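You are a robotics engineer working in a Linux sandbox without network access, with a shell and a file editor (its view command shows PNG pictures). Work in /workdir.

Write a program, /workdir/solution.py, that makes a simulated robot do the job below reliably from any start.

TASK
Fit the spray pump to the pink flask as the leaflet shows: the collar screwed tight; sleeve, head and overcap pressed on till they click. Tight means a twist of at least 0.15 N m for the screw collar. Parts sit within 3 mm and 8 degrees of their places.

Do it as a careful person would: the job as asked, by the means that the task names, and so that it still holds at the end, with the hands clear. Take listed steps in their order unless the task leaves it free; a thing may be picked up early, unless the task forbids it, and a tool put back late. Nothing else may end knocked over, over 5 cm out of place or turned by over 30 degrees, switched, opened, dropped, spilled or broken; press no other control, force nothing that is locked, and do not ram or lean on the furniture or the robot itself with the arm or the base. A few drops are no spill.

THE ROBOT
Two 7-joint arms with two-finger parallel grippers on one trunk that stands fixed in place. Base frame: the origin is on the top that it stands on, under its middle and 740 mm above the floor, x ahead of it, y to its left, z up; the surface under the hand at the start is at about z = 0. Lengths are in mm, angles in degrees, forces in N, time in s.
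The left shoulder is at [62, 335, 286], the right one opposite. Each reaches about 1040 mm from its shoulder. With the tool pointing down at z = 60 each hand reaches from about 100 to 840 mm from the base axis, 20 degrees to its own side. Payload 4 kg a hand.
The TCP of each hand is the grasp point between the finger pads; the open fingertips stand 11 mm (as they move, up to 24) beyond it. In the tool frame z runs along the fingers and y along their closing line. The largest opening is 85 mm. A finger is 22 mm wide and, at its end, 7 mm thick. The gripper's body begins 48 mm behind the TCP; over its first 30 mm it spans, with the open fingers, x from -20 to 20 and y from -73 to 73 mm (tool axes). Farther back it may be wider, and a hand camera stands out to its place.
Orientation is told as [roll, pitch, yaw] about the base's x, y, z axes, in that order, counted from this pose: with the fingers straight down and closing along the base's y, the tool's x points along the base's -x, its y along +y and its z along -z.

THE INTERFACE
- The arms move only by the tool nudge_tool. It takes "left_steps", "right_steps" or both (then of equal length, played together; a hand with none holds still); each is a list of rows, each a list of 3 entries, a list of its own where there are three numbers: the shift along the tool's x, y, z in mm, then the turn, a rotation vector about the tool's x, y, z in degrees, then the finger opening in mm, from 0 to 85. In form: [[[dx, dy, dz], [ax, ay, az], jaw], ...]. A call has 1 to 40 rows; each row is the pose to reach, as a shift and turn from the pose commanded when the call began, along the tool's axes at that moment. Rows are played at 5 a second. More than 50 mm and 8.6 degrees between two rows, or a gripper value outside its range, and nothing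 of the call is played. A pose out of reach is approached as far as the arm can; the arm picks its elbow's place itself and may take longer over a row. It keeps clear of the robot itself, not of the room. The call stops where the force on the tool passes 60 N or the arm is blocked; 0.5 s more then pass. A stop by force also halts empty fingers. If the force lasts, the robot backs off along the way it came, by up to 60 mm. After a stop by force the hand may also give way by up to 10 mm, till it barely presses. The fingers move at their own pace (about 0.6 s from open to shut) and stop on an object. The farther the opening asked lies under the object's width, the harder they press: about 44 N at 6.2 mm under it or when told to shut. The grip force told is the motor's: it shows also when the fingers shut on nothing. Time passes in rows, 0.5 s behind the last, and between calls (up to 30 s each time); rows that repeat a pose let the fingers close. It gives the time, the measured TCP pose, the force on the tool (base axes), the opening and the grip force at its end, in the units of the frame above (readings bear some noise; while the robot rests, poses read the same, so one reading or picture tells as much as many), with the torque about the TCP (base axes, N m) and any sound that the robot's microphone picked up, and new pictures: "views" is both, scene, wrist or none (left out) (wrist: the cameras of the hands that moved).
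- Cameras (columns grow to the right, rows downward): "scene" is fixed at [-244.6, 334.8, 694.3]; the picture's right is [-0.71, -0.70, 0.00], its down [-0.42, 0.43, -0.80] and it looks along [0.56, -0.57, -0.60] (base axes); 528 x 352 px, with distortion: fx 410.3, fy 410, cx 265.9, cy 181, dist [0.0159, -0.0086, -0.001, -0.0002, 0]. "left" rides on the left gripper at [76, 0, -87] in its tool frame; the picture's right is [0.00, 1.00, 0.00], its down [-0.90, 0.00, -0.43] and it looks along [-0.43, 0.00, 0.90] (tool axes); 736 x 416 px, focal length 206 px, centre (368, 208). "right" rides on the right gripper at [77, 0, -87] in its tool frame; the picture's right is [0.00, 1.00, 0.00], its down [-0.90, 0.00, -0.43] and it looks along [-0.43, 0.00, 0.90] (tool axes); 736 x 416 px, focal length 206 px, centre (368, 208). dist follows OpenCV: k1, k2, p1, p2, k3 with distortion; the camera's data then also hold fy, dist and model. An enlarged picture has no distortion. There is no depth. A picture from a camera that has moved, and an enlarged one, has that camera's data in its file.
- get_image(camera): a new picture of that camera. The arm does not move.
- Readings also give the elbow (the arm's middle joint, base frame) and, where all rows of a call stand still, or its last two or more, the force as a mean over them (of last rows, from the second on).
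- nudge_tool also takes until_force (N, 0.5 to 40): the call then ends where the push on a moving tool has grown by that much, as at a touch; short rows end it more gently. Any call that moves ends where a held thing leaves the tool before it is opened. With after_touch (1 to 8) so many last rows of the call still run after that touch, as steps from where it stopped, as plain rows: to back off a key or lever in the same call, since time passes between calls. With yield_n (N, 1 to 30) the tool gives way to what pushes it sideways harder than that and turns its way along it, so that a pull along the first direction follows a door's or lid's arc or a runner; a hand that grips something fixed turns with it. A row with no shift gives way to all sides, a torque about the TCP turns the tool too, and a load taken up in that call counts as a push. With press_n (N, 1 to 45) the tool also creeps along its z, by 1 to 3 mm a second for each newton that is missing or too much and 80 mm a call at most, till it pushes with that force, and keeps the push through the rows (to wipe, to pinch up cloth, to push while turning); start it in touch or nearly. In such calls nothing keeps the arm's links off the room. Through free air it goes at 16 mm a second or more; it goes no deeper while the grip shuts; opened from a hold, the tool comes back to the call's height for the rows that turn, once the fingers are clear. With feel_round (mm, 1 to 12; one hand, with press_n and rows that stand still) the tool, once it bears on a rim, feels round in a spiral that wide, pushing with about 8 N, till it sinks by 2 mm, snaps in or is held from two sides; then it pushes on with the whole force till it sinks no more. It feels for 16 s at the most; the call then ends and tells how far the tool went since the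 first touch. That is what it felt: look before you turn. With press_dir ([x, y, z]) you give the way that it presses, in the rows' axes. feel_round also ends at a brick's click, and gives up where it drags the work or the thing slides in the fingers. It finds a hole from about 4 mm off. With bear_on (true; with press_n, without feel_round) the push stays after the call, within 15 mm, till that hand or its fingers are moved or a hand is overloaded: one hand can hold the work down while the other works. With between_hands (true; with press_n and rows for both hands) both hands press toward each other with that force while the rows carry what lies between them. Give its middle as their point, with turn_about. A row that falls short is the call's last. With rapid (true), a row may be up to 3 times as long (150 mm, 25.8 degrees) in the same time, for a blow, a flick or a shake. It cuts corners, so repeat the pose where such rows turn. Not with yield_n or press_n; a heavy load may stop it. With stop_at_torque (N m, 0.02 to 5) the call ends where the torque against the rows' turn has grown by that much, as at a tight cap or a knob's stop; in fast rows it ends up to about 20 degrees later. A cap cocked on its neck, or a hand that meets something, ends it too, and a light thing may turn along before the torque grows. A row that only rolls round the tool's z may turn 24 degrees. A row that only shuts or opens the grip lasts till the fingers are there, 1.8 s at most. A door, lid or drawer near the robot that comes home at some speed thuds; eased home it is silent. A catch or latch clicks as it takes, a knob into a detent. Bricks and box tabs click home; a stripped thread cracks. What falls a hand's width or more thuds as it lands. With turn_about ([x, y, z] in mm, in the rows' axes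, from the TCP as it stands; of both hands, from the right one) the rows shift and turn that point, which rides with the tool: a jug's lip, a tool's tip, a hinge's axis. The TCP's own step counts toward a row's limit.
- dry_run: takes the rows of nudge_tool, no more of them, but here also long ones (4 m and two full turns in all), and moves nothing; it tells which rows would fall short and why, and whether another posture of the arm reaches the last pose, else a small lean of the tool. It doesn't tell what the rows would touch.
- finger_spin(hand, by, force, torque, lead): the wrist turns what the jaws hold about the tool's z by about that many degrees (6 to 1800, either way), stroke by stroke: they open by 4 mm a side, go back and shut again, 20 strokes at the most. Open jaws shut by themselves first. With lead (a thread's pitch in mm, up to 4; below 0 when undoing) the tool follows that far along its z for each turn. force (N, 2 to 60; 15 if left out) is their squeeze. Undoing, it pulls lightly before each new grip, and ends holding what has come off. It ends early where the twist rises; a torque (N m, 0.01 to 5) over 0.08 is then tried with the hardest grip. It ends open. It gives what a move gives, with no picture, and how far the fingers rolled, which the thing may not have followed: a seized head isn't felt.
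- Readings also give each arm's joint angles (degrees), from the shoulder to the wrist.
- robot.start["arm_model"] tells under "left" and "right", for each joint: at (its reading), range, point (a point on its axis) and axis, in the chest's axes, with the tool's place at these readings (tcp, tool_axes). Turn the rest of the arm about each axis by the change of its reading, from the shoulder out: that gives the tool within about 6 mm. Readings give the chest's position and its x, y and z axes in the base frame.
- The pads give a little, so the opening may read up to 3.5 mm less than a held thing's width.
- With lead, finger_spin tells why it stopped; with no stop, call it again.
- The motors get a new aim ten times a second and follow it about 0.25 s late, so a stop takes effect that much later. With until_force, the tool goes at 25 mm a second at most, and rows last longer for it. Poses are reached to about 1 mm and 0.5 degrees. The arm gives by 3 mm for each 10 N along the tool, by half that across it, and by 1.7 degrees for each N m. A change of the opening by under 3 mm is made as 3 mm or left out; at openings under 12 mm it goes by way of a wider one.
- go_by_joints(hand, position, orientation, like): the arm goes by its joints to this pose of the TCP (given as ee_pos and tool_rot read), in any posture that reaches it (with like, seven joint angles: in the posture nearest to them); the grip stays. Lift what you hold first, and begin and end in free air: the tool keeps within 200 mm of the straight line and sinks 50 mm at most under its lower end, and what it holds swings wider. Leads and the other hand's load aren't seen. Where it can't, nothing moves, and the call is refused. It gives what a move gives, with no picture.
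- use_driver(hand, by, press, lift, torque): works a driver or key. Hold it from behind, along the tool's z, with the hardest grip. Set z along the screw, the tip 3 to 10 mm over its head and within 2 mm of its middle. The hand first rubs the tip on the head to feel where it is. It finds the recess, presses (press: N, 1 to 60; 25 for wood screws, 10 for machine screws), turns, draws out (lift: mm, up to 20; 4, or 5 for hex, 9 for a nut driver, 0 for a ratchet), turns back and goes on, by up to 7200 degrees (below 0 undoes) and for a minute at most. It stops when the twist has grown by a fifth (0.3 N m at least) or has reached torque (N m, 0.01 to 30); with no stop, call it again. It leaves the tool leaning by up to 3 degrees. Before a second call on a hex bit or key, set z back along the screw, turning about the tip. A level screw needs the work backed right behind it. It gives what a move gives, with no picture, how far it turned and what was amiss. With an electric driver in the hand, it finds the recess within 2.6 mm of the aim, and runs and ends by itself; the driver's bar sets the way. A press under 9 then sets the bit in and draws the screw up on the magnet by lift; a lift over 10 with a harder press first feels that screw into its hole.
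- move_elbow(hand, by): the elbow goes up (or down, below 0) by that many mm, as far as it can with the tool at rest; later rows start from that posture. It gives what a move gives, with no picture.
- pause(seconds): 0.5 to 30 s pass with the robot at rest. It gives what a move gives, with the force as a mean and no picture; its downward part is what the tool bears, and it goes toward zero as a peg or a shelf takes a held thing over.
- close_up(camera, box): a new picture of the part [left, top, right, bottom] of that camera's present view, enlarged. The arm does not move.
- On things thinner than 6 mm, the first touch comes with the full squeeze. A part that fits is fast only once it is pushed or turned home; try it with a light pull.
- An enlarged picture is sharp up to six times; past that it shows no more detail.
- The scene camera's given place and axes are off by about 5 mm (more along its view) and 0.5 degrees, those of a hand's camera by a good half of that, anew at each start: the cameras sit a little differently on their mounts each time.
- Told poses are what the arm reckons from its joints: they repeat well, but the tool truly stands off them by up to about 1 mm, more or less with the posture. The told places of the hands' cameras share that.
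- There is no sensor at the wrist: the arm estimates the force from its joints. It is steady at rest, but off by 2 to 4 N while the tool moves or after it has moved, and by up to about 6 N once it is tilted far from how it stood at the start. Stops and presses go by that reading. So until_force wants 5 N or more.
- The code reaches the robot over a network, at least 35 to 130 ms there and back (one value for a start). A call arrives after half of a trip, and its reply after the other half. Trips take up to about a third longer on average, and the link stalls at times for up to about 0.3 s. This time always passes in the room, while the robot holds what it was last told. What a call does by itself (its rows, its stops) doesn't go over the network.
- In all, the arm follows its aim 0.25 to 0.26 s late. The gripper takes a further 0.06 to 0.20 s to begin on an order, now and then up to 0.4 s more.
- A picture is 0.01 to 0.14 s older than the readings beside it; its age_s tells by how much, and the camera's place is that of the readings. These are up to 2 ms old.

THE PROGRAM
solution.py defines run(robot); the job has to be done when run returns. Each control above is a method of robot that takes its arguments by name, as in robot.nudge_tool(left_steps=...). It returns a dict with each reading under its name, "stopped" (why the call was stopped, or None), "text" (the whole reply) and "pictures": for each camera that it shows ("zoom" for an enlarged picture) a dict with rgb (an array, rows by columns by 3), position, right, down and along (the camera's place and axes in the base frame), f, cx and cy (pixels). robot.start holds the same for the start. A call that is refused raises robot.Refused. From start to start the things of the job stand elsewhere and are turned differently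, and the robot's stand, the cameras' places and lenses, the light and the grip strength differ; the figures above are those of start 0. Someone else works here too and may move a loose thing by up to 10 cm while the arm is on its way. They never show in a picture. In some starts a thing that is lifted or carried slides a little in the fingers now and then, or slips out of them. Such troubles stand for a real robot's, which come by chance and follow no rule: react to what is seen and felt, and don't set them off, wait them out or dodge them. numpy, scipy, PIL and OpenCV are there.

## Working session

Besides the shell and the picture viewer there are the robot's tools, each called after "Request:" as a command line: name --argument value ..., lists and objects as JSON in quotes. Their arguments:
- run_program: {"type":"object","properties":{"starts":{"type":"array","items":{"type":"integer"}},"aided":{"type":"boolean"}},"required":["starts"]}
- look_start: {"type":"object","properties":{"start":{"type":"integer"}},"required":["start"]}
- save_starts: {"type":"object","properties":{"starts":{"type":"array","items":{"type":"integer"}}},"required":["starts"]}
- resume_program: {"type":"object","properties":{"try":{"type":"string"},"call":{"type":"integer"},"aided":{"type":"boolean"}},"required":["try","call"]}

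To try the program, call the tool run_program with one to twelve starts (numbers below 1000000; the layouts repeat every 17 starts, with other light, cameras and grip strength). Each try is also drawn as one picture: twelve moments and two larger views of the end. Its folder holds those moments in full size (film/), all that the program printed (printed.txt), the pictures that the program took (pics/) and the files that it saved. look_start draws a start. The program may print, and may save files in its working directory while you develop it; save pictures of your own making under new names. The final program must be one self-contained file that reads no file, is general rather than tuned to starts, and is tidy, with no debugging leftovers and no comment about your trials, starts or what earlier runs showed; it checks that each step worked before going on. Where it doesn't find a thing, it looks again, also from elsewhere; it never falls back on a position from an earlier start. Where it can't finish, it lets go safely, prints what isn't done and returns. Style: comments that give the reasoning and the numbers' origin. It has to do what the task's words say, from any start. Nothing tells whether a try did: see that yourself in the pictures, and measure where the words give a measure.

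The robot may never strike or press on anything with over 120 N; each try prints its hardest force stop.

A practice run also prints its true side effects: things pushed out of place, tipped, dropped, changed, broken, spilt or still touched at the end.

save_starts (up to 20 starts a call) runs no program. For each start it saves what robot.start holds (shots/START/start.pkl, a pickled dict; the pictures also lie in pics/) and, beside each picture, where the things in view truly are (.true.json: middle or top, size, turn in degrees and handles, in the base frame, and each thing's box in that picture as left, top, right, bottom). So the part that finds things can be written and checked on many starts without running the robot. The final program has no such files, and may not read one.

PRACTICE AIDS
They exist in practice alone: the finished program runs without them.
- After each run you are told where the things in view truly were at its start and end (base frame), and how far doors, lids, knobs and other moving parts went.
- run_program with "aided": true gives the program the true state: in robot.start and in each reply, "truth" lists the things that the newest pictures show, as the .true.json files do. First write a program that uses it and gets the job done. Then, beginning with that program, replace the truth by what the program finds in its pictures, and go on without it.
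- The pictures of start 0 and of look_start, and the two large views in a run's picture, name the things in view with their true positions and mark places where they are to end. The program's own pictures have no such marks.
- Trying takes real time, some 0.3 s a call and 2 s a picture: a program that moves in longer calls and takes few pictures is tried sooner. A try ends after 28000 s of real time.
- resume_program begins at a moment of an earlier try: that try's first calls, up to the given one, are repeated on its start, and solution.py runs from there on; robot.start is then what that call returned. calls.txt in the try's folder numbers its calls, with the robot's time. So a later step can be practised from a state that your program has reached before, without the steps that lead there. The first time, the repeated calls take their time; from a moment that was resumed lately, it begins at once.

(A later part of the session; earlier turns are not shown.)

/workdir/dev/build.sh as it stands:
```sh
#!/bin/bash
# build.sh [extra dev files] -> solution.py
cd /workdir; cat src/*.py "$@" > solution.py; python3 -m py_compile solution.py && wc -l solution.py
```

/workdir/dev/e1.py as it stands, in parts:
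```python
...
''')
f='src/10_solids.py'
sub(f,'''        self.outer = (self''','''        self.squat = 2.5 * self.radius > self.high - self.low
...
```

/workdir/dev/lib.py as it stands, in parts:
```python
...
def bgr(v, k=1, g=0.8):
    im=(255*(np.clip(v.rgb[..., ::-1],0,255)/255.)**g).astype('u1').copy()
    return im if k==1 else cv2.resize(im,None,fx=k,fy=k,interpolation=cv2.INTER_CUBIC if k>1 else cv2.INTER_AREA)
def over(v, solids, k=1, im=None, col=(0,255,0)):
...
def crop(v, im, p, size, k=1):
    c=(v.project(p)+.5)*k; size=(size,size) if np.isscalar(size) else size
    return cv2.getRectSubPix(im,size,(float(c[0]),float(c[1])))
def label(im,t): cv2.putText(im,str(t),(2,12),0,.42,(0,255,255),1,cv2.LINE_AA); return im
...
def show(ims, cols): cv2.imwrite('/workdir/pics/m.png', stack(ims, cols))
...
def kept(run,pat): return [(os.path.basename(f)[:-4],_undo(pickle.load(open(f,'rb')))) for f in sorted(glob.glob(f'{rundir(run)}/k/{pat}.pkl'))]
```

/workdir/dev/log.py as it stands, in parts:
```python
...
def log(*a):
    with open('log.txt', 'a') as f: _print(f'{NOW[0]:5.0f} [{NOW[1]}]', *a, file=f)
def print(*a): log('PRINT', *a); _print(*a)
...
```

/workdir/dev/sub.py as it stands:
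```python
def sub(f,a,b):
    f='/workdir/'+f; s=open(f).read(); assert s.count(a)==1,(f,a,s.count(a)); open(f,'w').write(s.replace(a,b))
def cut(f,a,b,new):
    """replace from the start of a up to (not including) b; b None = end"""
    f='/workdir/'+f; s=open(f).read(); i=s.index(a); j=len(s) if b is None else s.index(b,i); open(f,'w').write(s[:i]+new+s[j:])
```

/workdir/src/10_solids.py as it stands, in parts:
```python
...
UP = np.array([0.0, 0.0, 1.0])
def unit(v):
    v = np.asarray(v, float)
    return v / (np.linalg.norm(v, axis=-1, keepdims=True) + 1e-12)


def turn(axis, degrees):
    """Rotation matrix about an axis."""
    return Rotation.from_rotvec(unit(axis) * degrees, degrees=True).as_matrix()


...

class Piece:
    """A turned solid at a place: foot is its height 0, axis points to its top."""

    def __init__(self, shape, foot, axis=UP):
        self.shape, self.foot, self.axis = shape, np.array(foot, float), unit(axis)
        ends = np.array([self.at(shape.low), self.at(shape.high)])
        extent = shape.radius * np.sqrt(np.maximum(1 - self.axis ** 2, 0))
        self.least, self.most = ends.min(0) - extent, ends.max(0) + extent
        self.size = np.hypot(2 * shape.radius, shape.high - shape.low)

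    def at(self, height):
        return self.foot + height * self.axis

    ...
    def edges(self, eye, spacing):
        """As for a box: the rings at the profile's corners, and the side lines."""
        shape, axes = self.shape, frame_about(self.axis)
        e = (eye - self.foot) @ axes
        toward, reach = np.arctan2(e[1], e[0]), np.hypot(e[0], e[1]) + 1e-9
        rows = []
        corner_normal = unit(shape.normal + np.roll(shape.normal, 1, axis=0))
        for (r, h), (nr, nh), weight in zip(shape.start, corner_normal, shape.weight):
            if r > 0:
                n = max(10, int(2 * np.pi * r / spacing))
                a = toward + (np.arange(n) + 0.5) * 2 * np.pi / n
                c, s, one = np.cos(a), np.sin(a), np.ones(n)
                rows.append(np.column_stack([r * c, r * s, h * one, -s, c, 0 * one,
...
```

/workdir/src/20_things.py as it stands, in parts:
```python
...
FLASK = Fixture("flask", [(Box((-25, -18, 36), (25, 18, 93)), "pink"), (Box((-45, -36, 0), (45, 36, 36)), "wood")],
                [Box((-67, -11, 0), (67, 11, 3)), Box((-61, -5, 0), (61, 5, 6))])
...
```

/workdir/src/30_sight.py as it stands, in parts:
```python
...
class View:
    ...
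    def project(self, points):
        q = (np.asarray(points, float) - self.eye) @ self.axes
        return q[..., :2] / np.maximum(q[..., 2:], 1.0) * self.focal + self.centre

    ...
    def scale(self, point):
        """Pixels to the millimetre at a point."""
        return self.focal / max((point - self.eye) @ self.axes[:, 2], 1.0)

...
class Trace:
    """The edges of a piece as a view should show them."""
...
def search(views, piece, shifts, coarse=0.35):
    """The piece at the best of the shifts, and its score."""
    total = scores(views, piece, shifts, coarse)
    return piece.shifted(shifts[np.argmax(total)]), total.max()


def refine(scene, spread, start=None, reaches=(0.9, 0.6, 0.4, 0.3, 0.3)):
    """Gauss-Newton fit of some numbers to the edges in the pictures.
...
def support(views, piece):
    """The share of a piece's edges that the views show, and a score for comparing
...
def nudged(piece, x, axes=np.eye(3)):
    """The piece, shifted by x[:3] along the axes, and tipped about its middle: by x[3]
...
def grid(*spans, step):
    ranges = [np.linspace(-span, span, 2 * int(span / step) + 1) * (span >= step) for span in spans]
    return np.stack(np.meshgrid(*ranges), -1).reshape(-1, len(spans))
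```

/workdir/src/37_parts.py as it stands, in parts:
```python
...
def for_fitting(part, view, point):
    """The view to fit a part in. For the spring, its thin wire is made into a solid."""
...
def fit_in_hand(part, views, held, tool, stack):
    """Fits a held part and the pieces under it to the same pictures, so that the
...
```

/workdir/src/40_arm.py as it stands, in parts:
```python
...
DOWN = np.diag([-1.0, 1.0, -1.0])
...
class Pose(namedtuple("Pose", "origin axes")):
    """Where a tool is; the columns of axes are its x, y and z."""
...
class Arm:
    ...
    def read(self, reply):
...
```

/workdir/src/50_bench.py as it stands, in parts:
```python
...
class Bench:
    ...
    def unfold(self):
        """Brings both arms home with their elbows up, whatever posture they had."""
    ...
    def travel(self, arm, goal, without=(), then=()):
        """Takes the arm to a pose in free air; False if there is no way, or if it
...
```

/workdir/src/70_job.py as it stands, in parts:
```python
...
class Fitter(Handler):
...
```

```bash
cd /workdir/runs; grep -v dry_run 017_start4/log.txt | sed -n '76,125p' | grep -v "recognise\|colour\|slip" | cut -c1-200 | head -32; sed -n '/\[9[1-4]\]/p' 017_start4/log.txt | cut -c1-200 | grep dry | head -3; cd ../dev; cat > v1.py <<'E'
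from lib import *
def panel(run,pat,size=300):
    ims=[]
    for n,(part,vs,held,tool,st) in kept(run,pat):
        piece,sh,off=fit_in_hand(part,vs,held,tool,st)[:3]
        for v in vs:
            mid=(held.centre+st[-1].at(st[-1].shape.high))/2; k=size/(v.scale(mid)*(held.most[2]-st[-1].most[2]+30))
            im=bgr(v,k)
            ims.append(label(crop(v,im,mid,size,k),f'{n[:4]} {sh:.2f} {off}'))
    return ims
if __name__=='__main__': show(sum((panel(*a.split(':')) for a in sys.argv[1:]),[]),3)
E
python3 v1.py 017_start4:0163_fit* 017_start15:0323_fit* 017_start15:0333_fit*
```

```text
  455 [318] examine seal [ 450.11 -271.96    4.69] [0] -> <[ 450.13 -271.57    0.  ] ax[-0. -0.  1.]>    T[450.0, -271.0, 5.0] tilt0 z[0.0, 10.0] 
  459 [321] sharpen right seal <[ 450.13 -271.57    0.  ] ax[-0. -0.  1.]> -> <[ 450.17 -271.81    0.  ] ax[-0.  0.  1.]>    T[450.0, -271.0, 5.0] tilt0 z[0.0, 10.0] 
  472 [329] take seal G(right held<[ 0.    0.   28.69] ax[ 0.  0. -1.]> spin0 open32) -> None w22.0 ([ 449.9 -271.5   65.8] t0.3 y90)   T[450.0, -271.0, 42.0] tilt0 z[37.0, 47.0] 
  475 [331] carry right [24] 15.50 -> ([300.41  -1.02 133.2 ] t0.3 y90)   
  490 [340] fit_in_hand -> [<[300.74   0.03 118.99] ax[-0.  0.  1.]> 0.61 [-0.15 -0.75  0.27]]    T[301.0, 0.0, 123.0] tilt0 z[118.0, 128.0] 
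  490 [340] align right seal -> ([300.15  -2.25 132.68] t0.4 y90) now([300.8  -0.4 146.9] t0.4 y90) held<[ 0.53  0.08 27.9 ] ax[-0.   -0.01 -1.  ]>   T[301.0, 0.0, 123.0] tilt0 z[118.0, 128.0] 
  500 [348] insert right seal ([300.15  -2.25 132.68] t0.4 y90) -> True at[299.9  -2.6 133.9] F[0.5 1.6 0.7]   T[300.0, -2.0, 110.0] tilt0 z[105.0, 115.0] 
  502 [349]    ! nudge_tool heard: thud
  509 [356] inspect seal -> None    T[300.0, -2.0, 110.0] tilt0 z[105.0, 115.0] 
  528 [365] examine seal [300.03  -1.78 113.39] [5] -> None    T[300.0, -2.0, 110.0] tilt0 z[105.0, 115.0] cpu26
  578 [393] survey -> None flask[300.16  -1.28 270.08] walls[297.94  -0.93 269.44] leaflet[541.3  107.38 265.77] pump holder[225.15 233.36 285.61] closure holder[ 290.94 -219.82  270.09]
        overcap[ 355. -157.   19.] sleeve[ 233. -292.   12.] piston[244. 166.  23.] seal[ 231. -289.    6.] collar[219.  80.  12.] head[341.  54.   7.] pump body[204. 298.  92.] spring[331. 292.   4.]
  591 [399] examine seal [ 231.24 -289.2     6.  ] [0] -> None    T[300.0, -2.0, 110.0] tilt0 z[105.0, 115.0] 
  604 [402] rehome right -> None   
  664 [458] survey -> None flask[300.54  -0.11 270.06] walls[297.94  -0.93 269.44] leaflet[541.3  107.38 265.77] pump holder[225.25 233.1  285.53] closure holder[ 290.6  -219.89  269.93]
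        piston[241. 168.  23.] sleeve[ 232. -293.   12.] overcap[ 356. -161.   19.] seal[459. 752.   6.] collar[222.  78.  12.] head[340.  54.   7.] pump body[ 184. -748.   11.] spring[328. 290.   4.]
  691 [469] examine seal [458.9  751.94   6.  ] [0] -> None    T[300.0, -2.0, 110.0] tilt0 z[105.0, 115.0] cpu5
  712 [484] rehome left -> None   
  725 [496] survey -> None flask[300.22  -0.18 270.33] walls[297.94  -0.93 269.44] leaflet[541.3  107.38 265.77] pump holder[225.24 233.45 285.54] closure holder[ 290.79 -219.81  269.99]
        sealNone overcap[ 352. -157.   19.] sleeve[ 233. -292.   12.] piston[243. 167.  23.] collar[218.  79.  12.] pump body[-126.  162.   11.] head[341.  54.   7.] spring[329. 292.   4.]  cpu6
  767 [524] survey -> None flask[300.14  -1.12 270.54] walls[297.94  -0.93 269.44] leaflet[541.3  107.38 265.77] pump holder[225.15 233.32 285.48] closure holder[ 291.04 -219.66   90.09]
        sleeve[ 233. -291.   12.] overcap[ 355. -156.   19.] piston[244. 166.  23.] seal[ 232. -289.    6.] collar[219.  79.  12.] head[341.  54.   7.] pump body[204. 298.  92.] spring[331. 292.   4.]
  779 [530] examine seal [ 231.71 -289.21    6.  ] [0] -> None    T[300.0, -2.0, 110.0] tilt0 z[105.0, 115.0] 
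  779 [530] install seal RAISED Missing('the seal is nowhere to be seen')  T[300.0, -2.0, 110.0] tilt0 z[105.0, 115.0]
  779 [530] PRINT Stopped, as the seal is nowhere to be seen. Not fitted: seal, pump body, spring, piston, collar, sleeve, head, overcap.
  795 [535] rehome right -> None   
  795 [535] withdraw seal -> None    T[300.0, -2.0, 110.0] tilt0 z[105.0, 115.0] 
  795 [535] END cpu 106.679734343
```

View /workdir/pics/m.png

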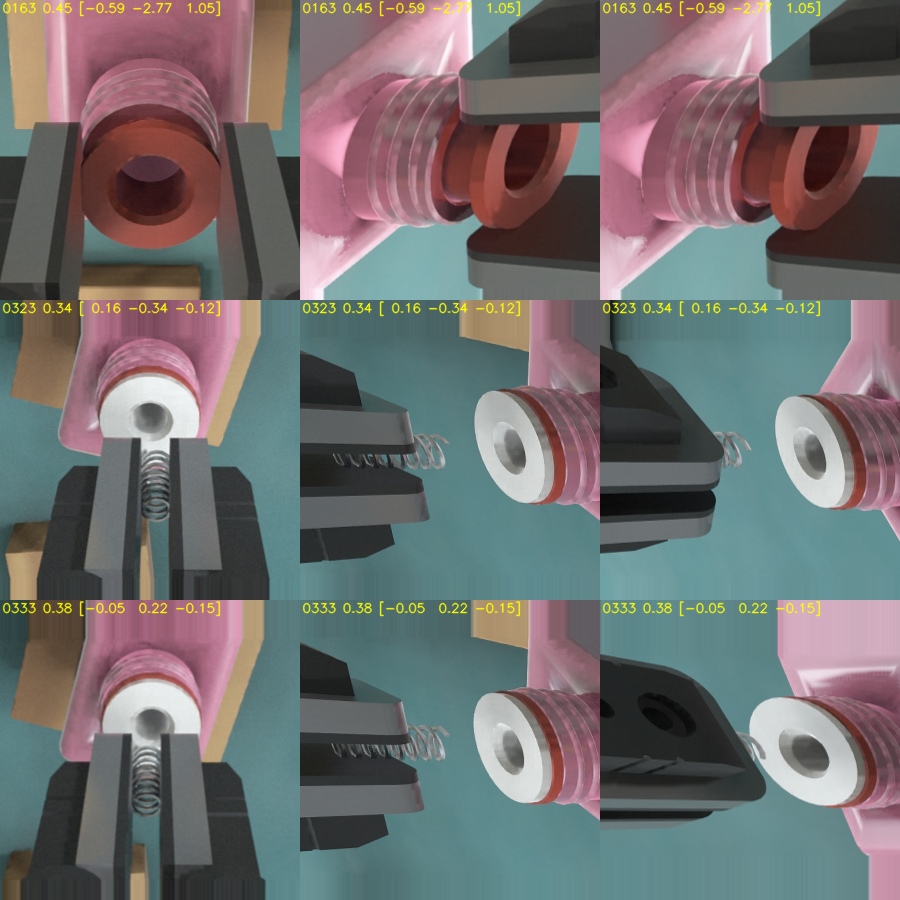

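```bash
cd /workdir/runs/017_start4; sed -n '344,352p' calls.txt | cut -c1-250; grep -n "\[34[0-9]\]\|\[35[0-6]\]" log.txt | cut -c1-200; ls pics | grep -c png; ls film; ls pics/*.png | sed -n '60,110p' | xargs -n1 basename | tr '\n' ' '
```

```text
344 496.1 s nudge_tool
345 497.3 s nudge_tool
346 498.4 s nudge_tool
347 498.5 s close_up
348 500.1 s nudge_tool
349 501.5 s nudge_tool
350 503.6 s nudge_tool
351 503.8 s dry_run
352 506.0 s nudge_tool
83:  490 [340] fit_in_hand -> [<[300.74   0.03 118.99] ax[-0.  0.  1.]> 0.61 [-0.15 -0.75  0.27]]    T[301.0, 0.0, 123.0] tilt0 z[118.0, 128.0] 
84:  490 [340] align right seal -> ([300.15  -2.25 132.68] t0.4 y90) now([300.8  -0.4 146.9] t0.4 y90) held<[ 0.53  0.08 27.9 ] ax[-0.   -0.01 -1.  ]>   T[301.0, 0.0, 123.0] tilt0 z[118.0, 128.0] 
85:  498 [347] slip right seal -> 0.00    T[301.0, -2.0, 114.0] tilt0 z[109.0, 119.0] 
86:  500 [348] insert right seal ([300.15  -2.25 132.68] t0.4 y90) -> True at[299.9  -2.6 133.9] F[0.5 1.6 0.7]   T[300.0, -2.0, 110.0] tilt0 z[105.0, 115.0] 
87:  502 [349]    ! nudge_tool heard: thud
88:  509 [356] inspect seal -> None    T[300.0, -2.0, 110.0] tilt0 z[105.0, 115.0] 
132
00_0s.png
01_34s.png
02_79s.png
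03_102s.png
04_135s.png
05_176s.png
06_247s.png
07_311s.png
08_386s.png
09_482s.png
10_679s.png
11_795s.png
291_zoom.png 297_zoom.png 301_zoom.png 305_zoom.png 308_zoom.png 312_zoom.png 315_zoom.png 318_zoom.png 323_zoom.png 326_zoom.png 329_zoom.png 337_zoom.png 353_zoom.png 357_zoom.png 360_zoom.png 374_zoom.png 377_zoom.png 380_zoom.png 387_zoom.png 393_zoom.png 397_zoom.png 400_zoom.png 403_zoom.png 406_zoom.png 412_zoom.png 415_zoom.png 418_zoom.png 421_zoom.png 426_zoom.png 429_zoom.png 433_zoom.png 436_zoom.png 439_zoom.png 442_zoom.png 449_zoom.png 452_zoom.png 455_zoom.png 458_zoom.png 461_zoom.png 464_zoom.png 467_zoom.png 470_zoom.png 473_zoom.png 478_zoom.png 482_zoom.png 485_zoom.png 488_zoom.png 491_zoom.png 494_zoom.png 497_zoom.png 500_zoom.png 
```

View /workdir/runs/017_start4/film.png

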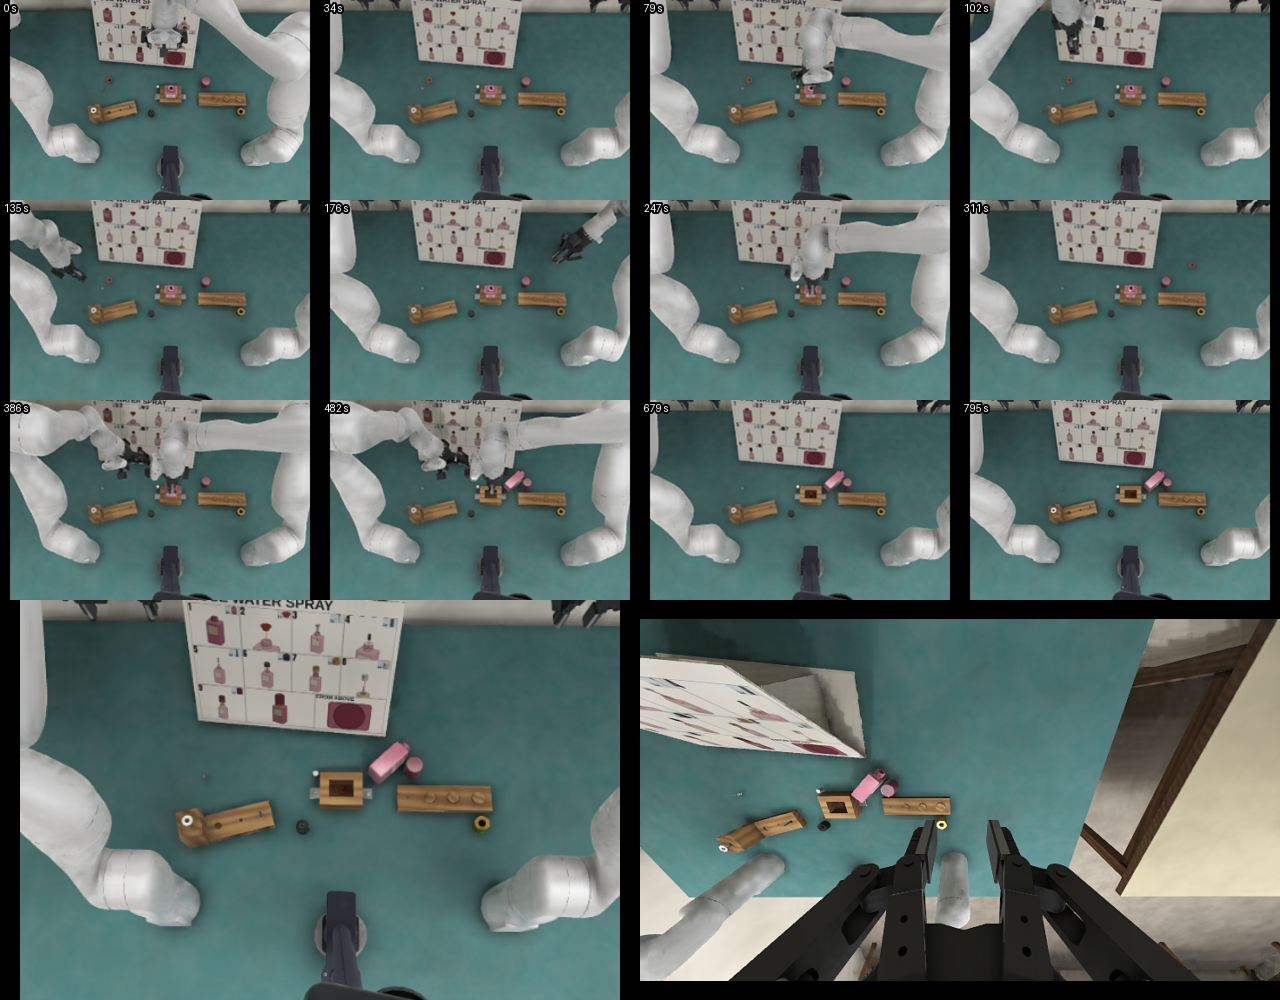

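```bash
cd /workdir/dev
cat > x3.py <<'E'

def _run(robot):
    b = Fitter(robot); b.unfold(); a = b.arms[1]
    g = Pose(np.array([330., -60, 230]), turn(UP, -90) @ DOWN); b.travel(a, g)
    def raw(rows, **o):
        a.read(robot.nudge_tool(right_steps=[[list(map(float, r)), [0, 0, 0], 85] for r in rows], **o))
        return a.pose.origin - g.origin
    def seq(name, calls, **o):
        r = np.array([raw(c, **o) for c in calls]); log(name, '\n', np.round(r.T, 1), 'F', a.force)
    seq('still', [[(0, 0, 0)]] * 4)
    seq('z1.8', [[(0, 0, 1.8)]] * 12)
    seq('z1.8 rest', [[(0, 0, 1.8)] * 3] * 8)
    seq('legs', [[(0, 0, 1.4 * k) for k in (1, 2, 3, 4, 5, 6, 7, 8, 8)]] * 5, until_force=10)
    seq('up', [[(0, 0, -10 * k) for k in (1, 2, 3, 4, 4, 4)]] * 2)
    seq('x.3', [[(.3, 0, 0)] * 2] * 8 + [[(-.3, 0, 0)] * 2] * 8)
    seq('y.3', [[(0, .3, 0)] * 2] * 8 + [[(0, -.3, 0)] * 2] * 8)
    seq('z.5', [[(0, 0, .5)] * 2] * 12)
    seq('z4', [[(0, 0, 4)] * 2] * 10)
E
./build.sh dev/log.py dev/x3.py
cat > v2.py <<'E'
from lib import *
def panel(run,pat,size=300):
    ims=[]
    for n,(part,vs,held,tool,st) in kept(run,pat):
        piece,sh,off=fit_in_hand(part,vs,held,tool,st)[:3]
        for v in vs:
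            mid=held.centre; k=size/(v.scale(mid)*30)
            p=for_fitting(part,v,mid)
            im=over(p,[held],k); im=over(p,[piece],k,im,(0,0,255))
            ims.append(label(crop(v,im,mid,size,k),f'{n[:4]} {sh:.2f} {off}'))
    return ims
if __name__=='__main__': show(sum((panel(*a.split(':')) for a in sys.argv[1:]),[]),3)
E
python3 v2.py 017_start15:0323_fit* 017_start15:0333_fit*
```

```text
2168 solution.py
```

View /workdir/pics/m.png

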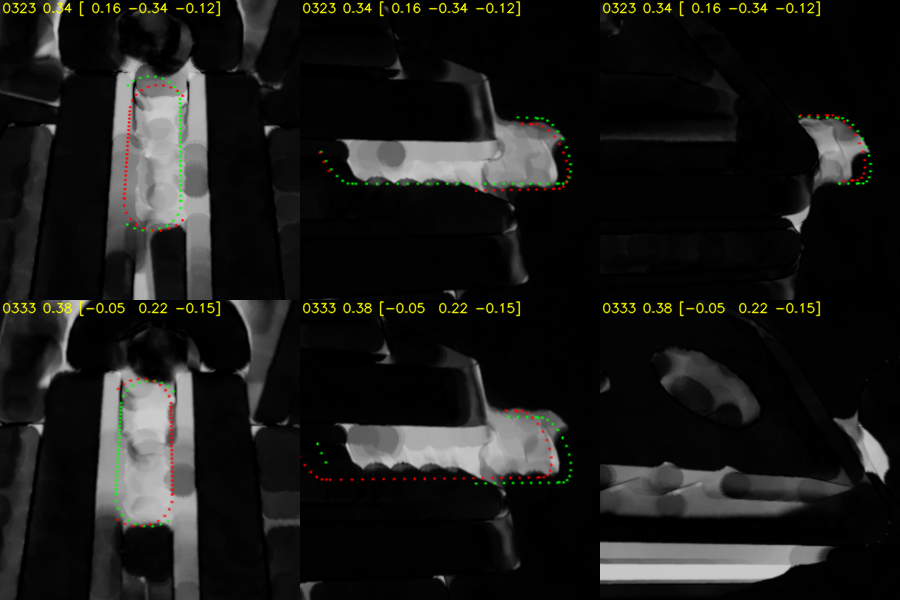

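Request:
run_program --starts '[15]' --aided true

```text
start 15: the program ran to its end; ended at 111 s after 91 calls; force stops 0; side effects: none; picture: runs/018_start15/film.png
truly, at the start (base frame, mm): neck seal middle [432.0, 383.0, 5.0], turned 70.0 degrees; pump body middle [296.0, 365.0, 54.0], turned -70.0 degrees; pump spring middle [436.0, 237.0, 9.0], turned 131.0 degrees; pump piston middle [343.0, 234.0, 30.0], turned -70.0 degrees; screw collar middle [440.0, 154.0, 13.0], turned 18.0 degrees; collar sleeve middle [425.0, -33.0, 11.0], turned -165.0 degrees; spray head middle [354.0, -264.0, 7.0], turned 128.0 degrees; spray overcap middle [267.0, -255.0, 21.0], turned 144.0 degrees; square spray flask middle [350.0, 100.0, 58.0], turned -90.0 degrees; leaflet middle [591.0, 78.0, 133.0], turned -93.0 degrees; closure holder middle [340.0, -120.0, 9.0], turned -90.0 degrees; pump holder middle [319.0, 300.0, 41.0], turned -70.0 degrees
truly, at the end (base frame, mm): neck seal middle [432.0, 383.0, 5.0], turned 70.0 degrees; pump body middle [296.0, 365.0, 54.0], turned -70.0 degrees; pump spring middle [436.0, 237.0, 9.0], turned 131.0 degrees; pump piston middle [343.0, 234.0, 30.0], turned -70.0 degrees; screw collar middle [440.0, 154.0, 13.0], turned 18.0 degrees; collar sleeve middle [425.0, -33.0, 11.0], turned -165.0 degrees; spray head middle [354.0, -264.0, 7.0], turned 128.0 degrees; spray overcap middle [267.0, -255.0, 21.0], turned 144.0 degrees; closure holder middle [340.0, -120.0, 9.0], turned -90.0 degrees; square spray flask middle [350.0, 100.0, 58.0], turned -90.0 degrees; leaflet middle [591.0, 78.0, 133.0], turned -93.0 degrees; pump holder middle [319.0, 300.0, 41.0], turned -70.0 degrees
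```

```bash
cd /workdir/runs; tail -n +4 018_start15/log.txt | cut -c1-170
```

```text
   26 [10] still 
 [[ 1.1  1.   1.   1. ]
 [ 0.   0.   0.   0. ]
 [-1.5 -1.5 -1.5 -1.5]] F [ 0.1 -0.8 -0.1]
   35 [22] z1.8 
 [[  1.2   1.4   1.2   1.2   1.1   1.4   1.    1.3   1.1   1.3   1.5   1.6]
 [  0.3   0.3   0.    0.1   0.3   0.1  -0.1   0.1   0.1   0.2   0.2   0.2]
 [ -3.1  -5.2  -6.6  -9.  -10.1 -12.3 -14.5 -15.7 -17.5 -19.2 -21.4 -23.3]] F [-0.8 -0.2 -0.2]
   44 [30] z1.8 rest 
 [[  1.2   1.5   1.6   1.4   1.2   0.5   0.7   1. ]
 [  0.2   0.1   0.    0.1   0.1  -0.2  -0.2  -0.2]
 [-24.4 -26.5 -28.6 -30.6 -31.6 -33.8 -35.9 -37.4]] F [-0.1 -0.3 -0.1]
   56 [35] legs 
 [[  1.5   1.3   0.7   0.9   1. ]
 [ -0.4  -0.2  -0.1  -0.1  -0.5]
 [-48.9 -59.9 -71.5 -82.2 -93.6]] F [-0.7 -0.5  1. ]
   59 [37] up 
 [[  1.    0.6]
 [ -0.2  -0.3]
 [-53.  -13.2]] F [ 0.  -0.6 -0.6]
   75 [53] x.3 
 [[  1.9   1.5   1.5   1.5   1.    1.    1.    1.    1.    1.    1.    1.6
    1.6   1.6   1.6   1.7]
 [  0.    1.    1.    1.    1.9   1.8   1.8   1.8   1.8   1.8   1.8   0.7
    0.8   0.8   0.8   0. ]
 [-13.5 -13.7 -13.7 -13.7 -13.5 -13.5 -13.5 -13.5 -13.5 -13.5 -13.5 -13.6
  -13.6 -13.6 -13.6 -13.5]] F [ 0.5 -0.6  0.1]
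   90 [69] y.3 
 [[  1.7   1.7   1.7   2.8   2.7   2.7   2.7   4.    3.9   2.7   2.8   2.8
    1.8   1.8   1.8   1.9]
 [  0.1   0.1   0.1   0.3   0.3   0.3   0.3  -0.3  -0.3   0.4   0.4   0.4
    0.    0.    0.    0. ]
 [-13.6 -13.6 -13.6 -13.7 -13.7 -13.7 -13.7 -14.  -13.9 -13.6 -13.6 -13.6
  -13.8 -13.9 -13.8 -13.8]] F [ 0.5 -0.3 -0.5]
  102 [81] z.5 
 [[  1.8   1.2   1.2   1.3   1.3   1.2   1.2   1.4   1.4   1.3   1.3   1.6]
 [  0.   -0.2  -0.2  -0.3  -0.3  -0.2  -0.2  -0.4  -0.4  -0.6  -0.5  -0.4]
 [-13.8 -14.3 -14.4 -15.5 -15.4 -16.5 -16.4 -17.6 -17.5 -18.8 -18.7 -19.8]] F [-0.7 -0.5 -1.3]
  111 [91] z4 
 [[  1.4   1.6   1.4   1.1   1.4   1.4   0.6   0.7   0.8   0.8]
 [ -0.1   0.   -0.2  -0.4  -0.1   0.1  -0.3  -0.1  -0.3  -0.2]
 [-23.  -27.5 -31.3 -35.4 -39.8 -42.9 -47.5 -51.8 -55.6 -59.9]] F [-0.4 -0.9  0.8]
  111 [91] END cpu 0.43376332
```

```bash
cd /workdir/dev; python3 - <<'E'
from sub import *
f='src/10_solids.py'
sub(f,'''class Piece:
''','''class Coil(Shape):
    """A spring. Its turn about its axis isn't kept, since sliding it by up to half
    a pitch does as much."""

    def __init__(self, radius, height, pitch, wire):
        super().__init__([(0, 0, 0), (radius, 0, 0), (radius, height, 0), (0, height, 0)])
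        self.pitch, self.wire = pitch, wire

    def edges(self, eye, spacing):
        """Both sides of the wire, as rows of point, tangent, outward direction and weight."""
        r, rise = self.radius - self.wire / 2, self.pitch / (2 * np.pi)
        h = np.arange(self.wire / 2, self.high - self.wire / 2, abs(rise) * spacing / r)
        c, s = np.cos(h / rise), np.sin(h / rise)
        points, tangents = np.column_stack([r * c, r * s, h]), unit(np.column_stack([-r * s, r * c, rise + 0 * h]))
        across = unit(np.cross(tangents, eye - points))
        # The far turns show only through the gaps of the near ones.
        weight = np.where(c * eye[0] + s * eye[1] > 0, 0.5, 0.25)
        return np.concatenate([np.column_stack([points + side * self.wire / 2 * across, tangents, side * across, weight])
                               for side in (1, -1)])


class Piece:
''')
sub(f,'''        toward, reach = np.arctan2''','''        if isinstance(shape, Coil):
            rows = shape.edges(e, spacing)
            return self.foot + rows[:, :3] @ axes.T, rows[:, 3:6] @ axes.T, rows[:, 6:9] @ axes.T, rows[:, 9]
        toward, reach = np.arctan2''')
E
cat > v3.py <<'E'
from lib import *
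K=kept('017_start15','03[23]3_fit*')
res={}
for n,(part,vs,held,tool,st) in K[:2]:
  for hand in (1,-1):
    for pitch in np.arange(2.0,3.3,.1):
        pc=Piece(Coil(3.1,18,hand*pitch,.7),held.foot,UP if n<'0330' else held.axis)
        res.setdefault((hand,round(pitch,1)),[]).extend(search([v],pc,grid(2.5,2.5,0,step=.1)@v.axes.T,.15)[1] for v in vs[:2])
for k,v in sorted(res.items(),key=lambda e:-sum(e[1]))[:5]: print(k,np.array(v))
(hand,pitch),_=max(res.items(),key=lambda e:sum(e[1])); res={}
for p in pitch+np.array([-.06,-.03,0,.03,.06]):
  for r in (2.9,3.0,3.1,3.2):
    for w in (.5,.65,.8,.95):
        res[round(p,2),r,w]=sum(search([v],Piece(Coil(r,18,hand*p,w),held.foot,UP if n<'0330' else held.axis),grid(2.5,2.5,0,step=.1)@v.axes.T,.15)[1] for n,(part,vs,held,tool,st) in K[:2] for v in vs[:2])
for k,v in sorted(res.items(),key=lambda e:-e[1])[:5]: print(k,v)
E
python3 v3.py
```

```text
(1, np.float64(2.2)) [ 2.23 -0.93  3.24 -0.13]
(1, np.float64(3.0)) [ 0.58 -0.4   3.06 -0.53]
(1, np.float64(3.1)) [ 0.7  -0.46  2.23  0.05]
(1, np.float64(2.6)) [ 1.46 -1.46  3.38 -0.94]
(1, np.float64(3.2)) [ 0.8  -0.45  2.72 -0.75]
(np.float64(2.14), 3.1, 0.5) 7.509055277617865
(np.float64(2.2), 3.1, 0.5) 6.75700122835101
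(np.float64(2.17), 3.1, 0.5) 6.402373183999302
(np.float64(2.2), 3.0, 0.5) 6.236049621060529
(np.float64(2.14), 3.2, 0.65) 6.171517577970075
```

```bash
cd /workdir/dev; cat > v4.py <<'E'
from lib import *
K=kept('017_start15','03[23]3_fit*')+kept('017_start15','*seen_spring')
ims=[]
for n,k in K:
    vs,held=k[1],k[2]
    for v in vs[:2]:
        kk=450/(v.scale(held.centre)*24); print(v.scale(held.centre))
        ims.append(crop(v,bgr(v,kk),held.centre,450,kk))
show(ims,3)
E
python3 v4.py
```

```text
9.13011537310122
9.326384170998752
9.148947440734279
9.264822865401525
7.842571051957749
6.455915490742614
```

View /workdir/pics/m.png

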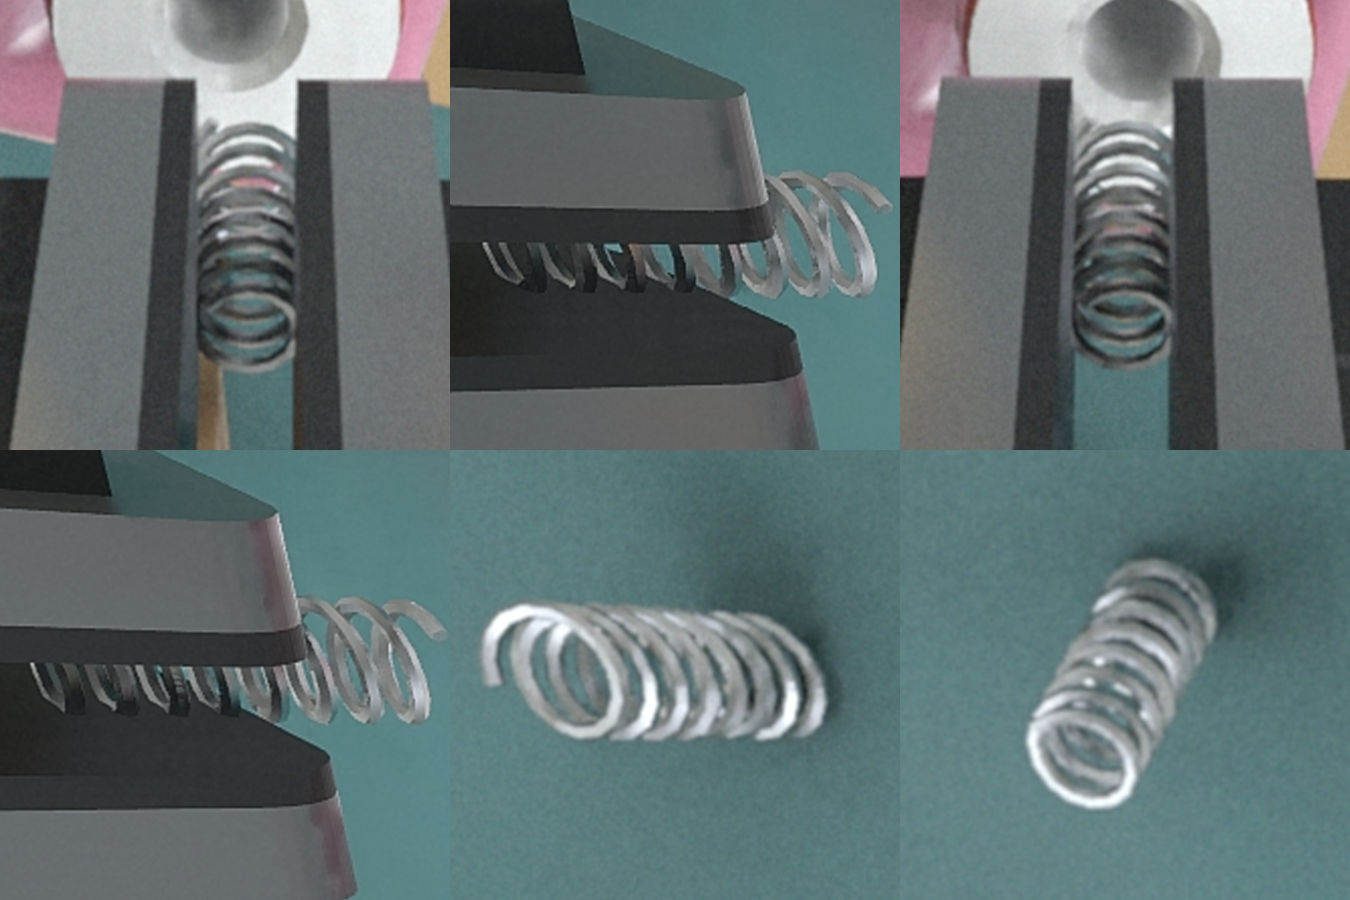

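```bash
cd /workdir/dev; cat > v4.py <<'E'
from lib import *
K=kept('017_start15','03[23]3_fit*')+kept('017_start15','*seen_spring')
ims=[]
for n,k in K:
    vs,held=k[1],k[2]
    for v in vs[:2]:
        best=[]
        for hand in (1,-1):
            pc=Piece(Coil(3.05,18,hand*2.17,.65),held.foot,UP if n[:4]=='0323' else held.axis if n[:4]!='0333' else unit([0.02,-.07,1])*[-1,-1,1])
            pc,s=search([v],pc,grid(3,3,0,step=.1)@v.axes.T,.12)
            pc=nudged(pc,refine(lambda x:[(v,nudged(pc,x))],[1,1,1,4,4],reaches=(.4,.3,.3,.2)))
            best.append((support([v],pc)[0],hand,pc,s))
        su,hand,pc,s=max(best,key=lambda e:e[0])
        kk=400/(v.scale(held.centre)*24); im=bgr(v,kk)
        for p in Trace(v,pc,.5).points: cv2.circle(im,tuple(int(x) for x in np.rint((v.project(p)+.5)*kk-.5)),1,(0,0,255),-1)
        ims.append(label(crop(v,im,held.centre,400,kk),f'{hand} {best[0][0]:.2f} {best[1][0]:.2f} s{s:.1f} {pc.axis}'))
show(ims,3)
E
python3 v4.py
```

```text
(no output)
```

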